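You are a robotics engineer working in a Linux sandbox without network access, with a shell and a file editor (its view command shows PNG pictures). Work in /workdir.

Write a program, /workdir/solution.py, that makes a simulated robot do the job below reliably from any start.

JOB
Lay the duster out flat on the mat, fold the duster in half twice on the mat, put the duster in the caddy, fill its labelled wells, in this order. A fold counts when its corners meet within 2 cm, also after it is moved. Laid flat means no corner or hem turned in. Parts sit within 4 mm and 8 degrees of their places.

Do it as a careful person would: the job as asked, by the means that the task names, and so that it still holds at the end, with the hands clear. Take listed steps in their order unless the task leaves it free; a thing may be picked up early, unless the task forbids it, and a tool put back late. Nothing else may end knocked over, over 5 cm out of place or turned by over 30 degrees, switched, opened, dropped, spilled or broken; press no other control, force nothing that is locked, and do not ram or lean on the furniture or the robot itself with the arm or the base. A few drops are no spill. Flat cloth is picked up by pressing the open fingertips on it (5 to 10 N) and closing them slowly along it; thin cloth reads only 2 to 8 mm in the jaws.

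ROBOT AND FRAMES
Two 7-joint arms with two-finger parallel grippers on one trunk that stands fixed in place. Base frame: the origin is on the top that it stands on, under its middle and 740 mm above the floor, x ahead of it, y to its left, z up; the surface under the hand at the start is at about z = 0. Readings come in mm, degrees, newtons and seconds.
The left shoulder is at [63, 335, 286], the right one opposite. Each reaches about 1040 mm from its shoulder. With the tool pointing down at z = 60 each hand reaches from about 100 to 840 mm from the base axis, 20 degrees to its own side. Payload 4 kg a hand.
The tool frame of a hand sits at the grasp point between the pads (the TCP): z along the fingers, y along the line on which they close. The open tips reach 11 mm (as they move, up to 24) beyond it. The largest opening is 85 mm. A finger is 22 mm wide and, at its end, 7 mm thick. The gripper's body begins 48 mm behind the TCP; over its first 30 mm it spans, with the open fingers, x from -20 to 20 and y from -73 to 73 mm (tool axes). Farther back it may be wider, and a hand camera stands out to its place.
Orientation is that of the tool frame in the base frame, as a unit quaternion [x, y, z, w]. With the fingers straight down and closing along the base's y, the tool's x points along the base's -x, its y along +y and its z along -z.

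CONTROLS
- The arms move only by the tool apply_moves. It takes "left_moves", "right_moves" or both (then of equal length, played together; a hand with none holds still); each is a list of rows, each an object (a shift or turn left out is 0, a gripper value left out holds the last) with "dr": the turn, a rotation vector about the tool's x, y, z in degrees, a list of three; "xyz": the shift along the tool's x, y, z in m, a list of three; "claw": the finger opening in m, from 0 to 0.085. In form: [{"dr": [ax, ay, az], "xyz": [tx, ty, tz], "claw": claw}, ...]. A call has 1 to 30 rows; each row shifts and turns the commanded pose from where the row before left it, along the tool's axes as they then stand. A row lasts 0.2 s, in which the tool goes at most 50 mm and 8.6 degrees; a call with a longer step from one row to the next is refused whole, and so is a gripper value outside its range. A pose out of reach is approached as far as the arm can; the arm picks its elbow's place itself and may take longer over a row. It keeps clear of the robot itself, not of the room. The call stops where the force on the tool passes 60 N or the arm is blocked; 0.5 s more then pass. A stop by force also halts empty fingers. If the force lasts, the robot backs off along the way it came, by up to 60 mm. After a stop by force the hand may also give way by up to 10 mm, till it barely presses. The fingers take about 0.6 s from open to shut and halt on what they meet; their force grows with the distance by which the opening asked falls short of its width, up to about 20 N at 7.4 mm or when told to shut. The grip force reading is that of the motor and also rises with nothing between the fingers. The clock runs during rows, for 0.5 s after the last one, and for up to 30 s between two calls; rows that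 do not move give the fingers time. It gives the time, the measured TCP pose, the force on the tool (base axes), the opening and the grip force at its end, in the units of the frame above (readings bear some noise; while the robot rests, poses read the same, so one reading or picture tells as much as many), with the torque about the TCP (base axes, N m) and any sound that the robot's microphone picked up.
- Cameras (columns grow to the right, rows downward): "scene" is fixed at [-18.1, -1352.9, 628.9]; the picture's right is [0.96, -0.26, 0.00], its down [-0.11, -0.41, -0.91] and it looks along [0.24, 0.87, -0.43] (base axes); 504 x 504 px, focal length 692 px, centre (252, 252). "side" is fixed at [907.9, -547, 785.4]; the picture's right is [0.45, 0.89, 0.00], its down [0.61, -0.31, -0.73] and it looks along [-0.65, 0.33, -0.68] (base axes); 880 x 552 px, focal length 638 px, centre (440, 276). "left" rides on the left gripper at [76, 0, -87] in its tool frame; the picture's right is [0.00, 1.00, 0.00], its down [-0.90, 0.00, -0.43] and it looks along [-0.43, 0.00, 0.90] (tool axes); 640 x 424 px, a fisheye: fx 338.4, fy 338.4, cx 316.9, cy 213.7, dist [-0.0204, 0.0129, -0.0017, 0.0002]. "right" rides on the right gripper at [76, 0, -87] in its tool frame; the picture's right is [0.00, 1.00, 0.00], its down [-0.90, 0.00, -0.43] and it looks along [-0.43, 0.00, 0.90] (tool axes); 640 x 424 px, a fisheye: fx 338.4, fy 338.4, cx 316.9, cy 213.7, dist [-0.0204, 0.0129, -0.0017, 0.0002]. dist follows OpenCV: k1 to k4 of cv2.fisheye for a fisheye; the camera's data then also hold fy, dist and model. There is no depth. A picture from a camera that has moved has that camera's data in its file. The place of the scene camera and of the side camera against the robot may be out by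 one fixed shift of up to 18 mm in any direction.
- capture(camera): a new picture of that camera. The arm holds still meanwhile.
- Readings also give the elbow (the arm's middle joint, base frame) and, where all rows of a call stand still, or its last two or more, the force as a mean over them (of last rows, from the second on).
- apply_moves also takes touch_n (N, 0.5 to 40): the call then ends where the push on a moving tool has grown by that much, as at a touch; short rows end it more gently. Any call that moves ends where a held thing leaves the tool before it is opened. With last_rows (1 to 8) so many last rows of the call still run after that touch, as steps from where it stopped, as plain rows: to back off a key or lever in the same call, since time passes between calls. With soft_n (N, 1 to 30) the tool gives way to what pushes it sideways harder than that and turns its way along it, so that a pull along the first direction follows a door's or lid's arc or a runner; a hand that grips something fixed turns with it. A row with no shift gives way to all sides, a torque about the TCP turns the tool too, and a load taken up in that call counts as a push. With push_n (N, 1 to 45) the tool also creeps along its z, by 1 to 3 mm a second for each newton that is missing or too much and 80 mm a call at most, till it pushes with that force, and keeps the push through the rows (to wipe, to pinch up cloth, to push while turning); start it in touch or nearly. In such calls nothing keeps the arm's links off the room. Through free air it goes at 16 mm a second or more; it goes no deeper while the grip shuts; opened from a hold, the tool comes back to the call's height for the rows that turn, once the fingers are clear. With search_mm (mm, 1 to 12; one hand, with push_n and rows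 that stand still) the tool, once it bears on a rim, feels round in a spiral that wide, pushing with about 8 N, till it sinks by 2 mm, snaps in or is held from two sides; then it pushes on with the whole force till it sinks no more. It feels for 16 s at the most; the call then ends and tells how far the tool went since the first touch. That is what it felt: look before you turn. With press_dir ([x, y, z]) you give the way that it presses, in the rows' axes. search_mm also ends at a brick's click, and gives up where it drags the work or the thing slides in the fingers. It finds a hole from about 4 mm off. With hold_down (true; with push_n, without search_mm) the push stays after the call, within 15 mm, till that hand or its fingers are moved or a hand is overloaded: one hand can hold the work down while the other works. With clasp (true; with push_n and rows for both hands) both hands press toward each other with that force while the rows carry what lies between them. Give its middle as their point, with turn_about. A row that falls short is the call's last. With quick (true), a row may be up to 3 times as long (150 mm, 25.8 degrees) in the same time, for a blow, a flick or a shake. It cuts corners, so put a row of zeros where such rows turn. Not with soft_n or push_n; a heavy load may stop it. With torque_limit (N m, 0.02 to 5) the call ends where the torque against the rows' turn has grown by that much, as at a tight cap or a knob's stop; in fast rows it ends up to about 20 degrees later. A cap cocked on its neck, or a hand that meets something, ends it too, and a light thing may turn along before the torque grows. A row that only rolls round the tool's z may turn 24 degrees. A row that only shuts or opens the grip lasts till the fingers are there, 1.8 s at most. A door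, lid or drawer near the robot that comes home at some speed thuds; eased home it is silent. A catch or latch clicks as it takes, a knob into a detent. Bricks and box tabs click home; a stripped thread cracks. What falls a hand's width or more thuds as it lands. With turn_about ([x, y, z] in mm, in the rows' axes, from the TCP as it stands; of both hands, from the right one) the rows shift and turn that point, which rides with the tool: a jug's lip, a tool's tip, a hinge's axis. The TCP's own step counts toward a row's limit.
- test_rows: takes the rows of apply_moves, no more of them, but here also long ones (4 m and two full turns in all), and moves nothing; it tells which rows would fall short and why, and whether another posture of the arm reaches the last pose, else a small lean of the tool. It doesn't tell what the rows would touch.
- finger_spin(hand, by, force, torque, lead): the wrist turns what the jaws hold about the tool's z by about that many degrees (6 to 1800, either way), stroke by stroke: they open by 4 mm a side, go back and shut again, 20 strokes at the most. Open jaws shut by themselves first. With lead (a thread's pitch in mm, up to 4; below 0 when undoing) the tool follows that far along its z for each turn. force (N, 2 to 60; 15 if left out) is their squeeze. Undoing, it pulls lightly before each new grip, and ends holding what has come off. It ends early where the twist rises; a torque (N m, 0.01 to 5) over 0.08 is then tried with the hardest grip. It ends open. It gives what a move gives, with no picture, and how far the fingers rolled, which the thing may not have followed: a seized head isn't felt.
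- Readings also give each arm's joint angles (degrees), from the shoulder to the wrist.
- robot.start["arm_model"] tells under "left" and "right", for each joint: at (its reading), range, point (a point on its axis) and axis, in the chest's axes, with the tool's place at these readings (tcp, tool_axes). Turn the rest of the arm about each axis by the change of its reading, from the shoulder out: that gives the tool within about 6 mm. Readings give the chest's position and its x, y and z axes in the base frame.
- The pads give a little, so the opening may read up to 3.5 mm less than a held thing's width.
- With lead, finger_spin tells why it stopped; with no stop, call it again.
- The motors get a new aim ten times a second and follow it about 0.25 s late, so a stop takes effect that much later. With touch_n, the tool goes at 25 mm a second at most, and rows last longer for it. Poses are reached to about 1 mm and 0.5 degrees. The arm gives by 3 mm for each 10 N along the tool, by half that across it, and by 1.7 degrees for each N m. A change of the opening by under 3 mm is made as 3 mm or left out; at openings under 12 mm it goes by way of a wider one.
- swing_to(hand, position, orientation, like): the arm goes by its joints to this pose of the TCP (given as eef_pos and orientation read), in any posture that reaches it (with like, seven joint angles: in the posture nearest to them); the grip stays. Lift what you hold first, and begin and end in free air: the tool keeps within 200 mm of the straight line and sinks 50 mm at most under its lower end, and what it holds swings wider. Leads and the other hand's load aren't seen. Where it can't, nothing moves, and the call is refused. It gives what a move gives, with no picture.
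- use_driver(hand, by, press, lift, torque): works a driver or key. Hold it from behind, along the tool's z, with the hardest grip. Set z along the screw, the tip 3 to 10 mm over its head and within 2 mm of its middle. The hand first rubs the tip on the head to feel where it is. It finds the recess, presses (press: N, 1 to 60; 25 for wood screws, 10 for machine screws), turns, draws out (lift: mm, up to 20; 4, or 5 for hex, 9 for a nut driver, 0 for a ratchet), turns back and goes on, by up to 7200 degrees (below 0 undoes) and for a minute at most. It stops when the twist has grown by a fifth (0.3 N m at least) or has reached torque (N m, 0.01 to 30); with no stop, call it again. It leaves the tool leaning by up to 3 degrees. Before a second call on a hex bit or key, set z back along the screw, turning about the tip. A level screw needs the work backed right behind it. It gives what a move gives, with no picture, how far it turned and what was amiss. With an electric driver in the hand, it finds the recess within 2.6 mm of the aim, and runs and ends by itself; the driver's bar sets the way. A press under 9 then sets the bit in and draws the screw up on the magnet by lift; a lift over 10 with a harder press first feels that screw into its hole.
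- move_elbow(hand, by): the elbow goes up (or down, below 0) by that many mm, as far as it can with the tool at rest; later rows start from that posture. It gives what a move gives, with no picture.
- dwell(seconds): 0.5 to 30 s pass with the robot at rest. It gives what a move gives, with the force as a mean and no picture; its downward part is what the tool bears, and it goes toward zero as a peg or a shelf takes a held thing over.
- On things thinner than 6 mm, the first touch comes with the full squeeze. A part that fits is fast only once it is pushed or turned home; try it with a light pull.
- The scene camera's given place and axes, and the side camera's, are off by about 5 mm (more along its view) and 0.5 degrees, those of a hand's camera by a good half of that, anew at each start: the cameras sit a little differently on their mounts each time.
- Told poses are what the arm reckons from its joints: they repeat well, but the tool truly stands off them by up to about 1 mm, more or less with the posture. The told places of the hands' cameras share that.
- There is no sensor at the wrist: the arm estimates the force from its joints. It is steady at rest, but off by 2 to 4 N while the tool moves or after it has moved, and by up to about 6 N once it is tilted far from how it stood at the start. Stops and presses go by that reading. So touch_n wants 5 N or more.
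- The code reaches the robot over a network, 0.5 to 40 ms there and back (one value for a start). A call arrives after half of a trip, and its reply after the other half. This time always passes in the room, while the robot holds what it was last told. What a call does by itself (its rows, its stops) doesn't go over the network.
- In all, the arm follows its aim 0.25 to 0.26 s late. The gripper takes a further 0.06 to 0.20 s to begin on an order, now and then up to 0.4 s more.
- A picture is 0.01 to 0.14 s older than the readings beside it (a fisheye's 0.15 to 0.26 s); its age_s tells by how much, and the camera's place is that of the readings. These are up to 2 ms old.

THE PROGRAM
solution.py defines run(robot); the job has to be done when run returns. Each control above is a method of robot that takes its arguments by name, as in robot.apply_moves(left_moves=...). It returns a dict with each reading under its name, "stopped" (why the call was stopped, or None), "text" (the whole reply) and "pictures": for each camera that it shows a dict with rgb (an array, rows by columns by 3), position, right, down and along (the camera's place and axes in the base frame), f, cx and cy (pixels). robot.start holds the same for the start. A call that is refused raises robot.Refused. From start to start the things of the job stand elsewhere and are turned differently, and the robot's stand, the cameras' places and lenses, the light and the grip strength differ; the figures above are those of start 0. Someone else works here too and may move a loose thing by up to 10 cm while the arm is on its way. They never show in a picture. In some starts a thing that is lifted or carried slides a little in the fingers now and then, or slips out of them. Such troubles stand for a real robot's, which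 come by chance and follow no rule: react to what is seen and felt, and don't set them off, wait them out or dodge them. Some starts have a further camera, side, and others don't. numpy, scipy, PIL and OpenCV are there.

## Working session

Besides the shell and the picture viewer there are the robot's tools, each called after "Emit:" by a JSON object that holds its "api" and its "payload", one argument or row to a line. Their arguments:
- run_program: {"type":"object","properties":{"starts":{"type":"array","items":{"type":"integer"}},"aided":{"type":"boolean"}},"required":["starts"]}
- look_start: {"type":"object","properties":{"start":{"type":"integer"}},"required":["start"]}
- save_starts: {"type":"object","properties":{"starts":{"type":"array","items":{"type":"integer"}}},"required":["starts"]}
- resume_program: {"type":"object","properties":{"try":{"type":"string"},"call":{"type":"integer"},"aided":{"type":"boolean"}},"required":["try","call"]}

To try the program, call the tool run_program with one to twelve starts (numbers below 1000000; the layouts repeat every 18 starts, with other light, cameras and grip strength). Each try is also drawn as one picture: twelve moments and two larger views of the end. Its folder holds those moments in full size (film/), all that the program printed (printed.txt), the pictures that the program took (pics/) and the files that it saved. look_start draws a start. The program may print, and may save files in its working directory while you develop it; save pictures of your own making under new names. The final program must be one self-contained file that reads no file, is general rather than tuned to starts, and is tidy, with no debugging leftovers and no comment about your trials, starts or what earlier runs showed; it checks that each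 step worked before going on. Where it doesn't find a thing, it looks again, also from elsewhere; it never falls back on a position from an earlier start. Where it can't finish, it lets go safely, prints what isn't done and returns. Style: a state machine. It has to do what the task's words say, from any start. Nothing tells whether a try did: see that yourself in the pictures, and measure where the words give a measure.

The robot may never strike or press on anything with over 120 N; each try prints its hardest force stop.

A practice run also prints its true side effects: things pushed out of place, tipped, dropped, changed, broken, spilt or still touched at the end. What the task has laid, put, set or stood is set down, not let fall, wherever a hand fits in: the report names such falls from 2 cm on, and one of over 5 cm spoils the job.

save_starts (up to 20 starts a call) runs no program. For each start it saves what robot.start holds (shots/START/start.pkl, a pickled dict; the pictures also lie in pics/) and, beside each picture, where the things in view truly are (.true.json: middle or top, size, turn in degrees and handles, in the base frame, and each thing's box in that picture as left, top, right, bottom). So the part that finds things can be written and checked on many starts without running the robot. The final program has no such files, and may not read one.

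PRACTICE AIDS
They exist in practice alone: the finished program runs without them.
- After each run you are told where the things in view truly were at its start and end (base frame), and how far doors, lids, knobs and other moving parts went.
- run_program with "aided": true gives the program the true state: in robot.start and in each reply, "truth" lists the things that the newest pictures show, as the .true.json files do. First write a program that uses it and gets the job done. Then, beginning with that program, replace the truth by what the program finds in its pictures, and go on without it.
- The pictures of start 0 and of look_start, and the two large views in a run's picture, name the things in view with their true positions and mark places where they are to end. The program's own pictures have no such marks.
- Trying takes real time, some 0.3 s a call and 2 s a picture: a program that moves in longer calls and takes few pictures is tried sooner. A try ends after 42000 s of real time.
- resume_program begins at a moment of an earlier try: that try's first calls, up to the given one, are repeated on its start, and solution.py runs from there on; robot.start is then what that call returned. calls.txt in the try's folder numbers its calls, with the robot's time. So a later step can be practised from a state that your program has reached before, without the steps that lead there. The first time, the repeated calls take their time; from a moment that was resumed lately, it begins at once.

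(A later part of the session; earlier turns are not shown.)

View /workdir/a.png

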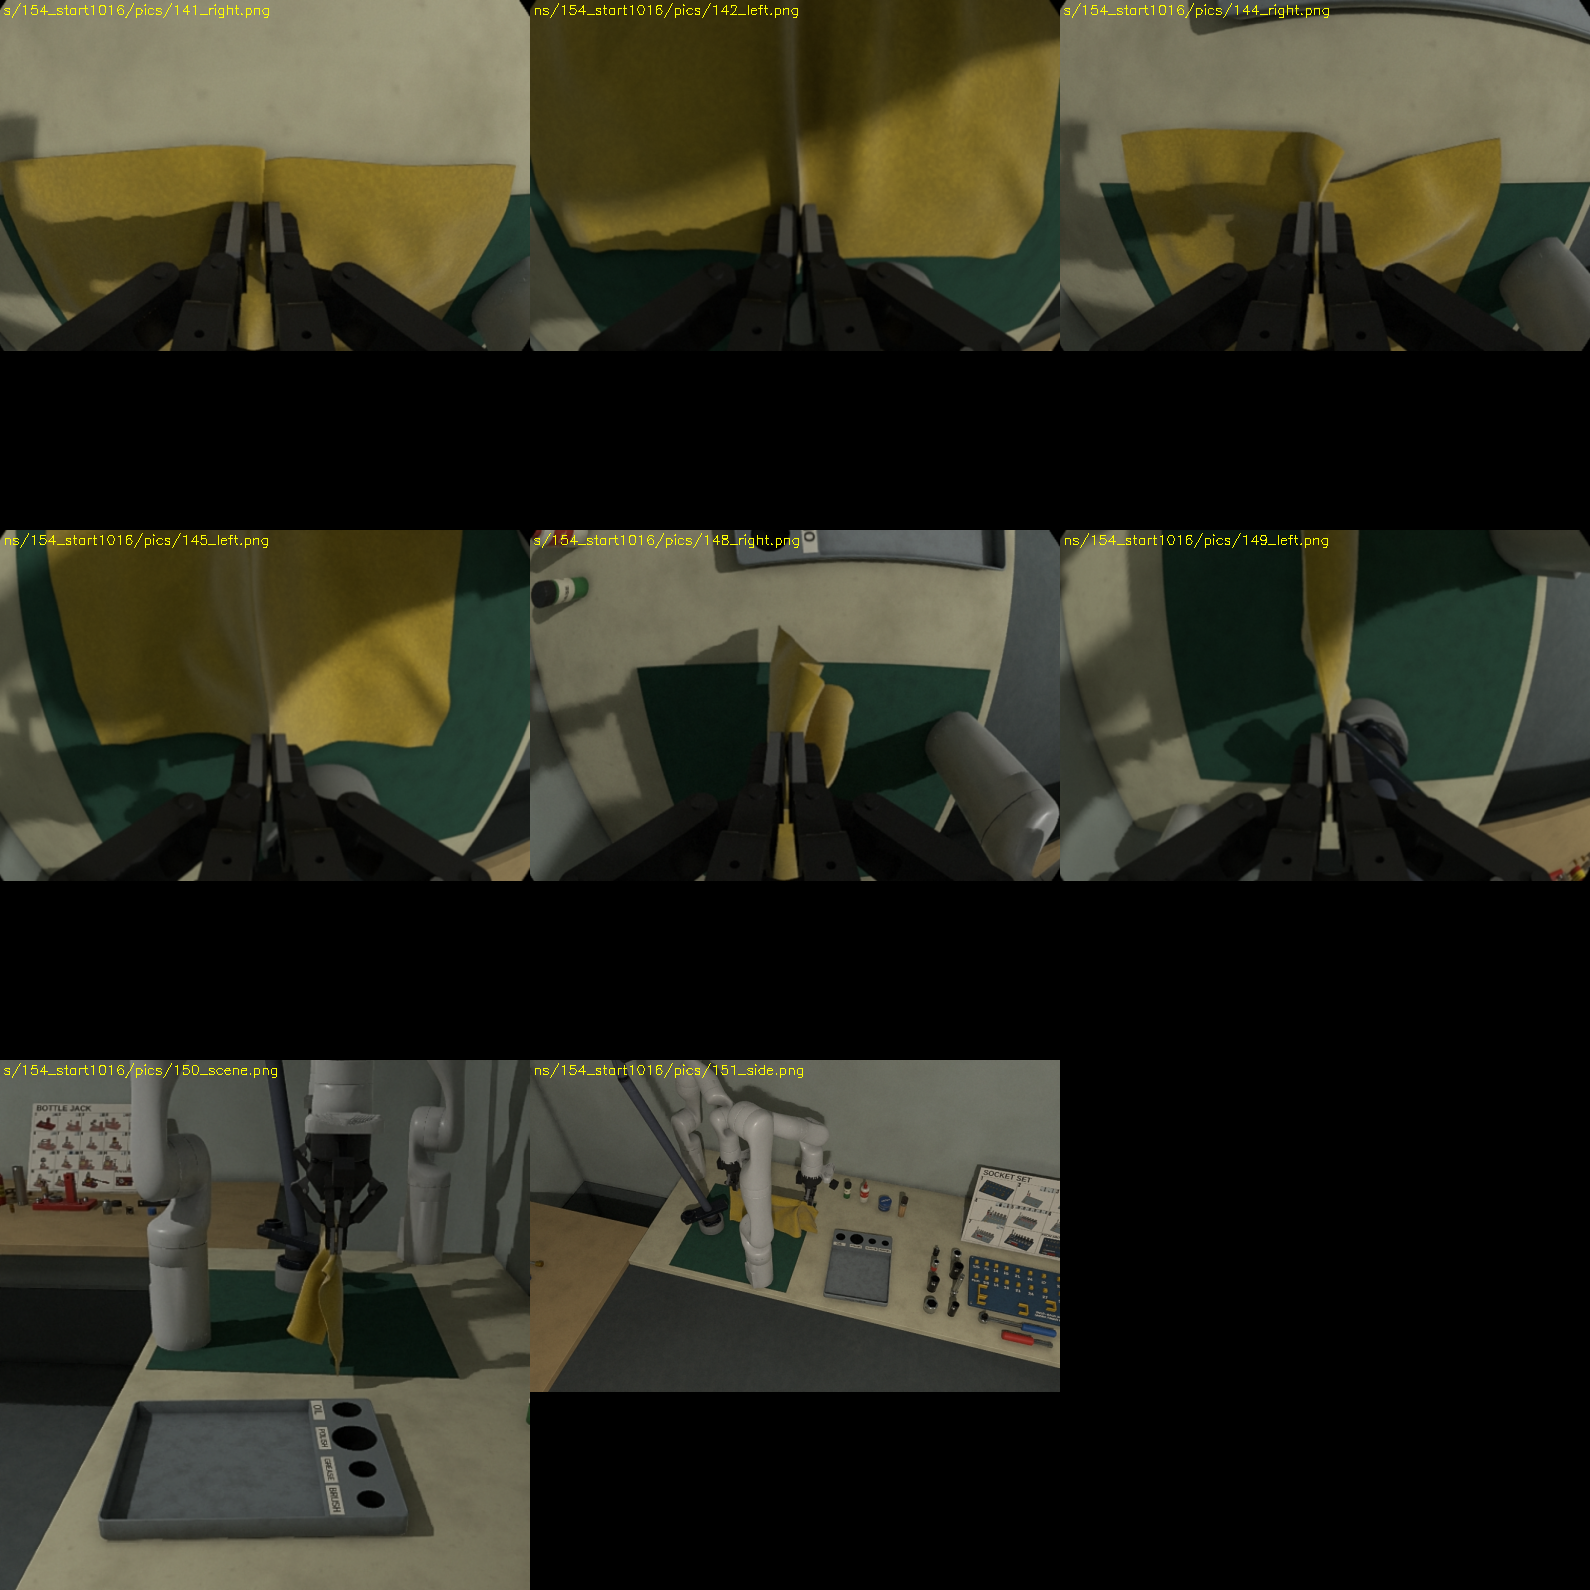

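```bash
cd /workdir && wc -l src/*.py && cat src/p6_states.py
```

```text
  109 src/harness.py
  336 src/p1_core.py
  286 src/p2_view.py
  223 src/p3_items.py
  118 src/p4_cloth.py
  372 src/p5_job.py
  474 src/p6_states.py
 1918 total
# ---------------------------------------------------------------- the job

FLAT_MIDDLE = (83.0, 46.0)                     # where the flat duster clears the robot's feet
SPINE = np.array([[271.0, 224], [-93, 223]])   # where the ends of the first fold lie within reach
HANG = 216.0                                   # the v at which the strip's end is held up
STROKES = down(5, 16, 85), down(45, 28, 35), down(0), down(0, 5)      # how the hands reach its corners
READY = {"right": ([135, 20, 150], down(45, 15, 85), 0), "left": ([0, 250, 170], down(0), 0)}
STEPS = "spread", "lay_anew", "smooth", "fold_once", "align", "put_in", "fill"      # for each stage
NO_CLOTH = 0.7                                 # jaws that are shut farther than this are empty
PLEAT = 1.75                                   # the least opening of jaws that hold a pleat well
TWO_LAYERS = 2.8                               # the least opening of jaws that hold both layers of the strip
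TWO_FACES = 2.1                                # the same, where they hold them flat
OVERHANG = 7.0                                 # how far the duster in the tray may seem to reach over its walls
HANDS_APART = 280.0                            # the distance at which the hands can turn freely
MOST_STEPS = 150
MOST_TROUBLES = 25


class Job(Porter):
    """The state machine.  Each state does one step, checks it and names the next state."""

    def run(self, state="survey"):
        troubles = collections.Counter()
        for _ in range(MOST_STEPS):
            try:
                state = getattr(self, state)()
            except Trouble as trouble:
                print(f"{state}: {trouble}")
                troubles[state] += 1
                if troubles[state] > (MOST_TROUBLES if state in ("park", "fill") else 4):
                    break
                state = "recover"
            if state == "done":
                break
        self.finish(state == "done")

    def survey(self):
        """Find the caddy, the mat and the items."""
        self.arms.frame = Frame()
        pictures = self.first_look()
        pictures.append(self.find_frame(pictures[-1]))
        self.arms.raise_elbow("left", 20)
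        self.find_items([self.view(pictures[2]), self.view(pictures[-1])])
        return "choose"

    def choose(self):
        """Name the step that is due."""
        if self.to_park():
            return "park"
        return "check" if len(self.filled) == len(ITEMS) else STEPS[self.stage]

    def recover(self):
        """Put down what the hands hold, and look where everything is."""
        self.clear_hands()
        if self.caddy is None:
            return "survey"
        views = [self.view_from(by_camera([420, 150, 360], down(-60, 5)), left=LEFT_ASIDE),
                 self.view_from(self.overhead([220, 60], 470))]
        self.check_caddy(views[1])
        self.find_items(views)
        if self.stage != STOWED:
            self.find_stage()
        return "choose"

    def check(self):
        """See that the duster lies in the tray and each item stands in its well."""
        views = [self.view_from(self.overhead(self.caddy.place(ahead, 60), 330)) for ahead in (-80, 40)]
        for name, item in ITEMS.items():
            parts = [dataclasses.replace(item, bands=((paint, max(start, Caddy.TOP), end, *rest),))
                     for paint, start, end, *rest in item.bands if end > Caddy.TOP + 10]
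            score = max(find_standing(views, part, self.caddy.well(name), 8, lambda feet: Caddy.FLOOR)[2] for part in parts)
            if score < 0.15 and name in trace_wells(views[0], self.caddy):
                self.filled.remove(name)
                raise Trouble(f"the {name} is not seen in its well")
        return "done"

    def finish(self, done):
        """Take the hands clear, and say what is left undone."""
        try:
            self.clear_hands()
        except Trouble as trouble:
            print(f"the hands may not be clear: {trouble}")
        steps = {FLAT: "lay the duster flat", HALVED: "fold it once", QUARTERED: "fold it again",
                 STOWED: "put it in the caddy"}
        left = [step for stage, step in steps.items() if self.stage < stage]
        left += [f"put the {name} in its well" for name in Caddy.WELLS if name not in self.filled]
        print("The job is done." if done else "Not done: " + ", ".join(left or ["the last check"]) + ".")

    def clear_hands(self):
        """Set down an item or lay down the duster, open the hands and raise them."""
        arms = self.arms
        gripping = [hand for hand in HANDS if arms.gap(hand) > NO_CLOTH and arms.now[hand + "_grip_force"] > 8]
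        if "right" in gripping and arms.gap("right") > 18:
            arms.go(right=(at(arms.place("right"), 20), None), step=3, touch_n=6)
        elif gripping and self.stage < QUARTERED and max(arms.place(hand)[2] for hand in gripping) > 140:
            lowered = {"left": ([-20, 260, 40], down(0)), "right": ([0, 60, 40], down(0))}
            if "left" not in gripping:
                arms.go(left=LEFT_ASIDE, slack=60)
            elif "right" not in gripping:
                arms.go(right=([330, -40, 300], down(0)), slack=60)
            arms.go(**{hand: lowered[hand] for hand in gripping}, step=25, slack=60)
        arms.jaws(**{hand: min(85, arms.gap(hand) + 22) for hand in HANDS})
        arms.go(**{hand: (at(arms.place(hand), max(HOVER + 30, arms.place(hand)[2])), None) for hand in HANDS},
                step=30, slack=60)
        apart = at(arms.place("left") - arms.place("right"), 0)
        if np.linalg.norm(apart) < HANDS_APART - 10:
            arms.shift(left=unit(apart) * HANDS_APART - apart, slack=60)

    # ---- the items

    def to_park(self):
        """The items that have to be stood somewhere else first."""
        return [name for name, (foot, axis) in self.places.items() if name not in self.filled
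                and (axis[2] < 0.7 or foot[2] > 8 or in_the_way(foot) and self.stage != STOWED)]

    def park(self):
        """Stand one item that has fallen, or is in the duster's way, on a free place."""
        waiting = sorted(self.to_park(), key=lambda name: -self.places[name][0][1])
        for least, name in itertools.product((12, 1, -4), waiting):
            grasp = self.grasp_pose(name, least)
            if grasp:
                if self.sight(name, grasp):
                    self.stand_down(name, self.take(name, self.grasp_pose(name, least) or grasp))
                return "choose"
        self.roll_clear(waiting[0])
        return "recover"

    def fill(self):
        """Stand the next item in its well."""
        name = next(name for name in Caddy.WELLS if name not in self.filled)
        grasp = self.grasp_pose(name, 3, for_well=True)
        for_well = grasp is not None
        grasp = grasp or self.grasp_pose(name, 1) or self.grasp_pose(name, -4)
        if grasp is None:
            raise Trouble(f"the {name} cannot be reached")
        if self.sight(name, grasp):
            hold = self.take(name, self.grasp_pose(name, 1, for_well) or grasp)
            if not for_well:
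                self.stand_down(name, hold)
            elif self.insert(name, hold):
                self.filled.append(name)
        return "choose"

    # ---- looking at the duster

    def holding(self, *hands):
        for hand in hands:
            if self.arms.gap(hand) < NO_CLOTH:
                raise Trouble(f"the {hand} hand has no cloth")

    def see_cloth(self, middle, height, reach=300):
        """Take the left hand aside and look down on the duster."""
        view = self.view_from(self.overhead(middle, height), left=LEFT_ASIDE)
        for hand in HANDS:
            self.arms.raise_elbow(hand, 20)
        self.shape = find_cloth(view, at(middle, 0), reach, MAT_TOP + 3)
        if self.shape is None:
            raise Trouble("the duster was not found")

    def overhang(self):
        """How far the duster, as last seen, reaches over the tray's walls."""
        return np.abs(self.caddy.local(self.shape.outline)[:, :2]).max() - Caddy.TRAY

    def find_stage(self):
        """Look for the duster on the whole bench and tell from its shape how far it has got."""
        self.see_cloth([280, 30], 500, 480)
        if self.stage == HEAPED and self.overhang() < 60:
            return
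        self.see_cloth(np.clip(self.shape.middle[:2], [90, -60], [520, 135]), 480 if self.stage < HALVED else 360, 380)
        if self.stage >= HALVED and self.shape.measures(*QUARTER):
            self.stage = STOWED if self.overhang() < OVERHANG else QUARTERED
        elif self.stage >= FLAT and self.shape.measures(*ROUGH_HALF):
            self.stage = HALVED
        else:
            self.stage = OPEN if self.shape.lies_open() else RUMPLED

    def tray_corners(self):
        """Look into the tray; give the duster's two corners on the mat's side in the tray's frame."""
        for _ in range(2):
            view = self.view_from(by_camera(self.caddy.place(-20, 30, 300), down(self.caddy.heading + 15, -12)))
            if self.check_caddy(view):
                break
        caddy = self.caddy
        tips = [cloth_tip(view, caddy.place(-85, side * 85), 62, 8, caddy.heading + side * 135) for side in (1, -1)]
        if any(tip is None for tip in tips):
            raise Trouble("the duster's corners were not found")
        return [caddy.local(tip) for tip in tips]

    # ---- laying it flat

    def tray_grips(self):
        """For each hand, a corner of the duster in the tray, the place to pinch it at, the rotation and the opening."""
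        left, right = self.tray_corners()
        caddy = self.caddy
        place = caddy.place(max(right[0] + 18, -92), max(right[1] + 22, -85), 8)
        grips = {"right": (right, place, down(caddy.heading + 20, 10, caddy.heading), 24)}
        for lean in range(14, 36, 4):
            rot = down(caddy.heading, -lean)
            off_wall = 2 + 11 / math.cos(math.radians(lean)) + 22 * math.tan(math.radians(lean))
            place = caddy.place(max(left[0] + 12, off_wall - Caddy.TRAY), min(left[1] - 22, 80), 8)
            if self.arms.reaches("left", (at(place, 100), rot)):
                break
        return {**grips, "left": (left, place, rot, 38)}

    def take_corners(self):
        """Pinch and raise two neighbouring corners of the duster in the tray; give the length of hem between the hands."""
        arms, grips = self.arms, self.tray_grips()
        arms.raise_elbow("right", 20)
        empty, insets = list(grips), {}
        for deeper in (0, 6, 12, 3):
            for hand in empty:
                corner, place, rot, opening = grips[hand]
                place = place + along(self.caddy.heading) * deeper
                way = [(*by_tips(place + UP * 60, rot, opening), opening), by_tips(place, rot, opening)]
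                if span(arms.place(hand), place) > 100 and hand == "left":
                    way.insert(0, (place + [-110, 50, 200], rot, opening))
                arms.move(**{hand: way})
                arms.pinch([hand], opening, 7)
                insets[hand] = abs(self.caddy.local(place)[1] - corner[1])
            with contextlib.suppress(Trouble):
                arms.shift(left=UP * 75, right=UP * 75, step=25, rest=2)
            empty = [hand for hand in grips if arms.gap(hand) < NO_CLOTH]
            if not empty:
                return CLOTH - 28 - sum(insets.values())
            arms.go(**{hand: by_tips(place + UP * (60 if hand in empty else 4), rot)
                       for hand, (_, place, rot, _) in grips.items()}, step=25)
        raise Trouble("the duster's corners could not be pinched")

    def spread(self):
        """Lift the duster out of the tray by two neighbouring corners and lay it out."""
        arms, reach = self.arms, self.take_corners()
        level = (arms.place("left") + arms.place("right"))[1] / 2
        arms.move(step=30, rest=5, **both([
            side_by_side([370, 0.7 * level + 15, 206], -90, 220, down(0, -22), down(20, 10, 0)),
            side_by_side([345, 0.3 * level + 50, 336], -90, reach - 25, down(0, -26), down(22)),
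            side_by_side([330, 75, 396], -90, reach - 4, *HANGING)]))
        return self.lay_out(reach)

    def lay_anew(self):
        """Take a duster that lies badly by the ends of one hem and lay it out again."""
        arms = self.arms
        ends = self.shape.neighbours()
        if ends is None:
            raise Trouble("no corners of the duster were found")
        poses = {hand: by_tips(at(end, 6), down(0), 30) for hand, end in zip(("right", "left"), ends)}
        free = [hand for hand, pose in poses.items() if arms.reaches(hand, pose) and self.room_at(pose, None, 30) > -26
                and self.caddy.distance(pose[0]) > 35]
        if not free:
            raise Trouble("the duster's corners cannot be reached")
        arms.move(**{hand: [(at(poses[hand][0], 190), down(0), 30 * (len(free) - 1)), poses[hand]] for hand in free})
        if len(free) == 1:
            hand, = free
            way = at({"left": [-40, 325], "right": [60, 100]}[hand] - poses[hand][0][:2], 0)
            arms.drag(**{hand: unit(way) * min(130, np.linalg.norm(way))})
            arms.shift(**{hand: UP * 130})
            self.see_cloth([110, 100], 500, 380)
            return "lay_anew"
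        arms.pinch(HANDS, 30)
        arms.shift(left=UP * 60, right=UP * 60, step=25, rest=2)
        self.holding(*HANDS)
        width = min(max(span(*ends) - 8, 200), CLOTH - 54)
        arms.move(step=30, **both([side_by_side([120, 110, 190], -90, width, down(-15, 10, 180), down(20, 10, 100)),
                                   side_by_side([330, 75, 396], -90, width, *HANGING)]))
        arms.move(touch_n=8, rest=4, **both([side_by_side([330, 75, 396], -90, CLOTH - 52, *HANGING)]))
        return self.lay_out(span(*map(arms.tips, HANDS)))

    def lay_out(self, reach):
        """Lower the hanging duster onto its hem and draw it down over the mat."""
        arms = self.arms
        self.holding(*HANDS)
        arms.move(step=25, **both([
            side_by_side([330, 75, 346], -90, reach - 4, down(-10, 26, 175), down(25, 5, 90)),
            side_by_side([305, 74, 328], -90, reach - 2, down(-10, 24, 175), down(26, 8, 95)),
            side_by_side([250, 72, 304], -90, reach, down(-10, 22, 175), down(28, 12, 100)),
            side_by_side([95, 65, 146], -90, reach + 3, down(-15, 10, 180), down(35, 25, 100))]))
        arms.move(step=20, **both([side_by_side([-62, 50, 12], -90, reach, down(-20, 5, 90), down(30, 15, 85))]))
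        arms.jaws(left=35, right=35)
        arms.shift(left=[10, 10, 120], right=[10, -5, 120])
        self.see_cloth([90, 45], 480)
        if not self.shape.lies_open():
            raise Trouble("the duster does not lie open")
        self.stage = OPEN
        return "choose"

    def smooth(self):
        """Draw opposite corners to their places with the fingertips, till the duster lies flat and square."""
        sides, patience = [], 3
        for _ in range(14):
            shape = self.shape
            shifts = at(FLAT_MIDDLE, shape.corners[0, 2]) + OUTWARD * (CLOTH / 2 - 2) - shape.corners
            misses = np.linalg.norm(shifts, axis=1)
            if shape.measures(CLOTH - 4, CLOTH - 4, 6) and misses.max() < 13:
                self.stage = FLAT
                return "choose"
            if not shape.measures(CLOTH, CLOTH, 120):
                break
            sides.append(shape.sides)
            longest = np.max(sides[-3:], axis=0)
            if len(sides) >= patience and longest.min() < CLOTH - 20:
                blunt = max((longest.argmin(), (longest.argmin() + 1) % 4), key=lambda end: shape.bluntness[end])
                self.stroke({blunt: ([55, 55, 0], -OUTWARD[blunt] * 70)})
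                sides, patience = [], 5
            else:
                pair = (0, 2) if misses[::2].max() > misses[1::2].max() else (1, 3)
                self.stroke({i: ([24, 15, 0], shifts[i] * min(1, 60 / misses[i])) for i in pair})
            self.see_cloth([90, 45], 480)
        print("smooth: the duster does not lie flat")
        self.stage = RUMPLED
        return "choose"

    def stroke(self, strokes):
        """Draw the duster along by some corners, each given with how far inside it to press, and the shift.

        Drawn outward, a corner pulls the cloth flat; drawn inward, it rolls out what is turned under.
        """
        arms, ways, shifts = self.arms, {}, {}
        for i, (inside, shift) in strokes.items():
            hand = "right" if i < 2 or i + 1 in strokes else "left"
            pose = by_tips(at(self.shape.corners[i] - OUTWARD[i] * inside, 6), STROKES[i])
            ways[hand], shifts[hand] = [READY[hand], (pose[0] + UP * 70, pose[1]), pose], shift
        arms.move(**ways)
        arms.drag(**shifts)
        arms.move(**{hand: [(arms.place(hand) + UP * 80, None), READY[hand]] for hand in ways})

    # ---- folding it and putting it away

    def fold_once(self):
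        """Lift the duster by the ends of its middle line and lay the two halves down together."""
        arms, corners = self.arms, self.shape.corners
        ends = (corners[0] + corners[3]) / 2, (corners[1] + corners[2]) / 2
        heading, distance = heading_of(ends[1] - ends[0]), span(*ends) - 56
        middle, rot = sum(ends) / 2 - [0, 2, 0], down(heading)
        places = [middle + along(heading) * side * distance / 2 for side in (-1, 1)]
        arms.go(right=(at(places[1], 170), rot, 36), left=(at(places[0] + [15, 60, 0], 190), rot, 36))
        for attempt in range(3):
            arms.go(**{hand: by_tips(at(place, 6), rot, 36) for hand, place in zip(HANDS, places)})
            arms.pinch(HANDS, 36)
            if min(map(arms.gap, HANDS)) > PLEAT or attempt == 2:
                break
            arms.jaws(left=36, right=36)
        self.holding(*HANDS)

        def line(*places):
            return both(side_by_side(place, 0, distance - 2, down(0), down(0)) for place in np.array(places, float))

        arms.move(step=25, **line((102, middle[1], 60)))
        if min(map(arms.gap, HANDS)) < PLEAT:
            arms.move(step=15, **line((middle[0], middle[1], 12)))
            raise Trouble("the duster slid in the fingers")
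        arms.move(step=25, rest=4, **line((106, middle[1], 195)))
        self.holding(*HANDS)
        arms.move(step=20, **line((92, 15, 195), (90, 20, 170), (88, 60, 150), (86, 90, 120),
                                  (84, 150, 65), (84, 208, 12)))
        arms.jaws(left=36, right=36)
        arms.shift(left=UP * 90, right=UP * 90)
        self.see_cloth([90, 135], 330)
        if not self.shape.measures(*ROUGH_HALF):
            raise Trouble("the first fold is not even")
        self.stage = HALVED
        return "choose"

    def align(self):
        """Where the strip has shifted or is wrinkled, draw the ends of its fold to their places."""
        for _ in range(5):
            misses = SPINE - self.shape.corners[2:, :2]
            shifts = np.c_[np.clip(misses, [-110, 0], [110, 60]), [0, 0]]
            if self.shape.measures(*HALF) and np.abs(shifts).max() < 22:
                return "fold_twice"
            if not self.shape.measures(*ROUGH_HALF):
                break
            self.stroke({2: ([25, 12, 0], shifts[0]), 3: ([25, 12, 0], shifts[1])})
            self.see_cloth([110, 135], 360)
        print("align: the first fold is not even")
        self.stage = RUMPLED
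        return "choose"

    def lift_spine(self):
        """Pinch the strip's near end at its fold with the left hand, and raise it."""
        arms, corners = self.arms, self.shape.corners
        outward = heading_of(corners[2] + corners[1] - corners[3] - corners[0])
        place = self.shape.end_at(corners[2, 1] - 13) - along(outward) * 21
        rot = tip_over(90, 3) * down(88 + outward, 8, outward)
        arms.move(left=[([90, 250, 220], down(60), 54), by_tips(place + UP * 100, rot, 54)],
                  right=[([300, 50, 180], down(120, 15, -15)), by_camera([place[0] + 75, HANG - 105, 200], down(150, 28, -15))])
        for _ in range(3):
            arms.move(left=[by_tips(place + UP * height, rot, 54) for height in (40, 9)])
            arms.pinch(["left"], 54, inward=-along(outward))
            if arms.gap("left") > TWO_LAYERS:
                grip = at(arms.tips("left"), 0)
                arms.move(left=[by_tips(grip + [8, 2, 25], across(0, 8)), by_tips([grip[0] - 5, HANG, 92], across(-25, 10))],
                          step=15, rest=2)
                return
            arms.jaws(left=54)
        raise Trouble("the strip's end could not be pinched")

    def take_hems(self):
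        """Take the corner that hangs from the left hand by its faces, so that it gets no crease."""
        arms = self.arms
        lookout, rot = arms.pose("right"), down(145, 55, -5)
        for deeper, behind in ((0, 7), (3, 12), (6, 3), (3, 19), (6, 12)):
            self.holding("left")
            tip = cloth_tip(self.view(), arms.tips("left") + [50, -85, 0], 70, 2, -5)
            if tip is not None:
                place = by_tips([tip[0] - 34 - deeper, 0.6 * tip[1] + 0.4 * (HANG - 95) + 21, 12], rot)[0]
                around = place + [0, behind, 2]
                before = around - rot.apply(UP) * 55
                arms.move(right=[(before, rot, 46), (around, rot), (around, rot, 34), (place, rot)], step=15)
                arms.jaws(right=0)
                if arms.gap("right") > TWO_FACES:
                    return
                arms.move(right=[(None, None, 34), (before, rot), (*lookout, 85)], rest=2)
        arms.go(left=by_tips(at(arms.tips("left") + [10, 60, 0], 14), across(0, 8)), step=15)
        raise Trouble("the strip's hanging corner was not caught")

    def fold_twice(self):
        """Hold the strip's near end by both corners, draw it clear of the trunk and turn it over onto the far end."""
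        arms = self.arms
        self.lift_spine()
        self.take_hems()
        corner, heading = np.array([10.0, 60.0, 0.0]), 0.0
        arms.move(**page_poses(corner - along(0) * 35, heading, 0, 1), step=15)
        for first, last in ((0, 4), (4, 6)):
            self.holding(*HANDS)
            arms.move(**page_poses(corner, heading, first, last), step=20, rest=1)
            view = self.view()
            seen = cloth_tip(view, corner, 55, 5, -135)
            corner = corner if seen is None else at(seen, 0)
            seen = None if first else cloth_tip(view, corner + [0, 175, 0], 50, 10, 135)
            heading = heading if seen is None else np.clip(heading_of(seen - corner) - 87.5, -8, 8)
        arms.move(**page_poses(corner, heading, 6, 7), step=20)
        arms.jaws(right=20)
        place = arms.place("right")
        arms.move(right=[(place + [-40, -6, 16], None), (place + [-45, -30, 70], None)], step=15)
        arms.jaws(left=44)
        arms.shift(left=[-45, 0, -2], step=10)
        arms.go(left=(arms.place("left") + [0, 50, 120], None), right=(arms.place("right") + [70, 0, 50], across(0, 0)))
        self.lead = 45.0
        self.see_cloth([105, 135], 300)
        if not self.shape.measures(*QUARTER):
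            raise Trouble("the second fold is not even")
        self.stage = QUARTERED
        return "choose"

    def put_in(self):
        """Take the folded duster by its closed corner, which ties all the layers, and draw it into the tray."""
        arms, shape = self.arms, self.shape
        self.check_caddy(self.view_from(self.overhead(self.caddy.place(-90, 130), 300)))
        caddy = self.caddy
        corner = shape.corners[np.argmax(shape.corners @ along(self.lead))]
        outward = heading_of(corner - shape.middle) - 45
        place = at(corner - along(outward) * 10 - along(outward + 90) * 20, 0 if caddy.distance(corner) > 0 else 4)
        rot = down(outward + 90, 12, outward)
        arms.move(right=[(*by_tips(place + UP * 90, rot, 52), 52), by_tips(place + UP * 14, rot, 52)])
        arms.pinch(["right"], 52, inward=-along(outward))
        way = [(np.array([205.0, 195, 30]), -10), (np.array([255.0, 145, 40]), -30)]
        way += [(caddy.place(ahead, left, z), caddy.heading + turn) for ahead, left, z, turn in INTO_TRAY]
        onward = along(caddy.heading - 45)
        way = [step for step in way[:-1] if (step[0] - place) @ onward > 20] + way[-1:]
        for part in way[:2], way[2:-3], way[2:][-3:]:
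            self.holding("right")
            if part:
                arms.move(right=[by_tips(tips, down(turn + 90, 18, turn)) for tips, turn in part], step=20)
                self.lead = 22 + part[-1][1] * 0.75 if arms.gap("right") > NO_CLOTH else self.lead - 15
        arms.jaws(right=25)
        arms.shift(right=along(caddy.heading - 90) * 15 + UP * 80)
        self.see_cloth(caddy.place(0, 30)[:2], 330, 250)
        if self.overhang() > OVERHANG or not self.shape.measures(*QUARTER):
            raise Trouble("the duster does not lie folded in the tray")
        self.stage = STOWED
        return "choose"


def run(robot):
    Job(robot).run()
```

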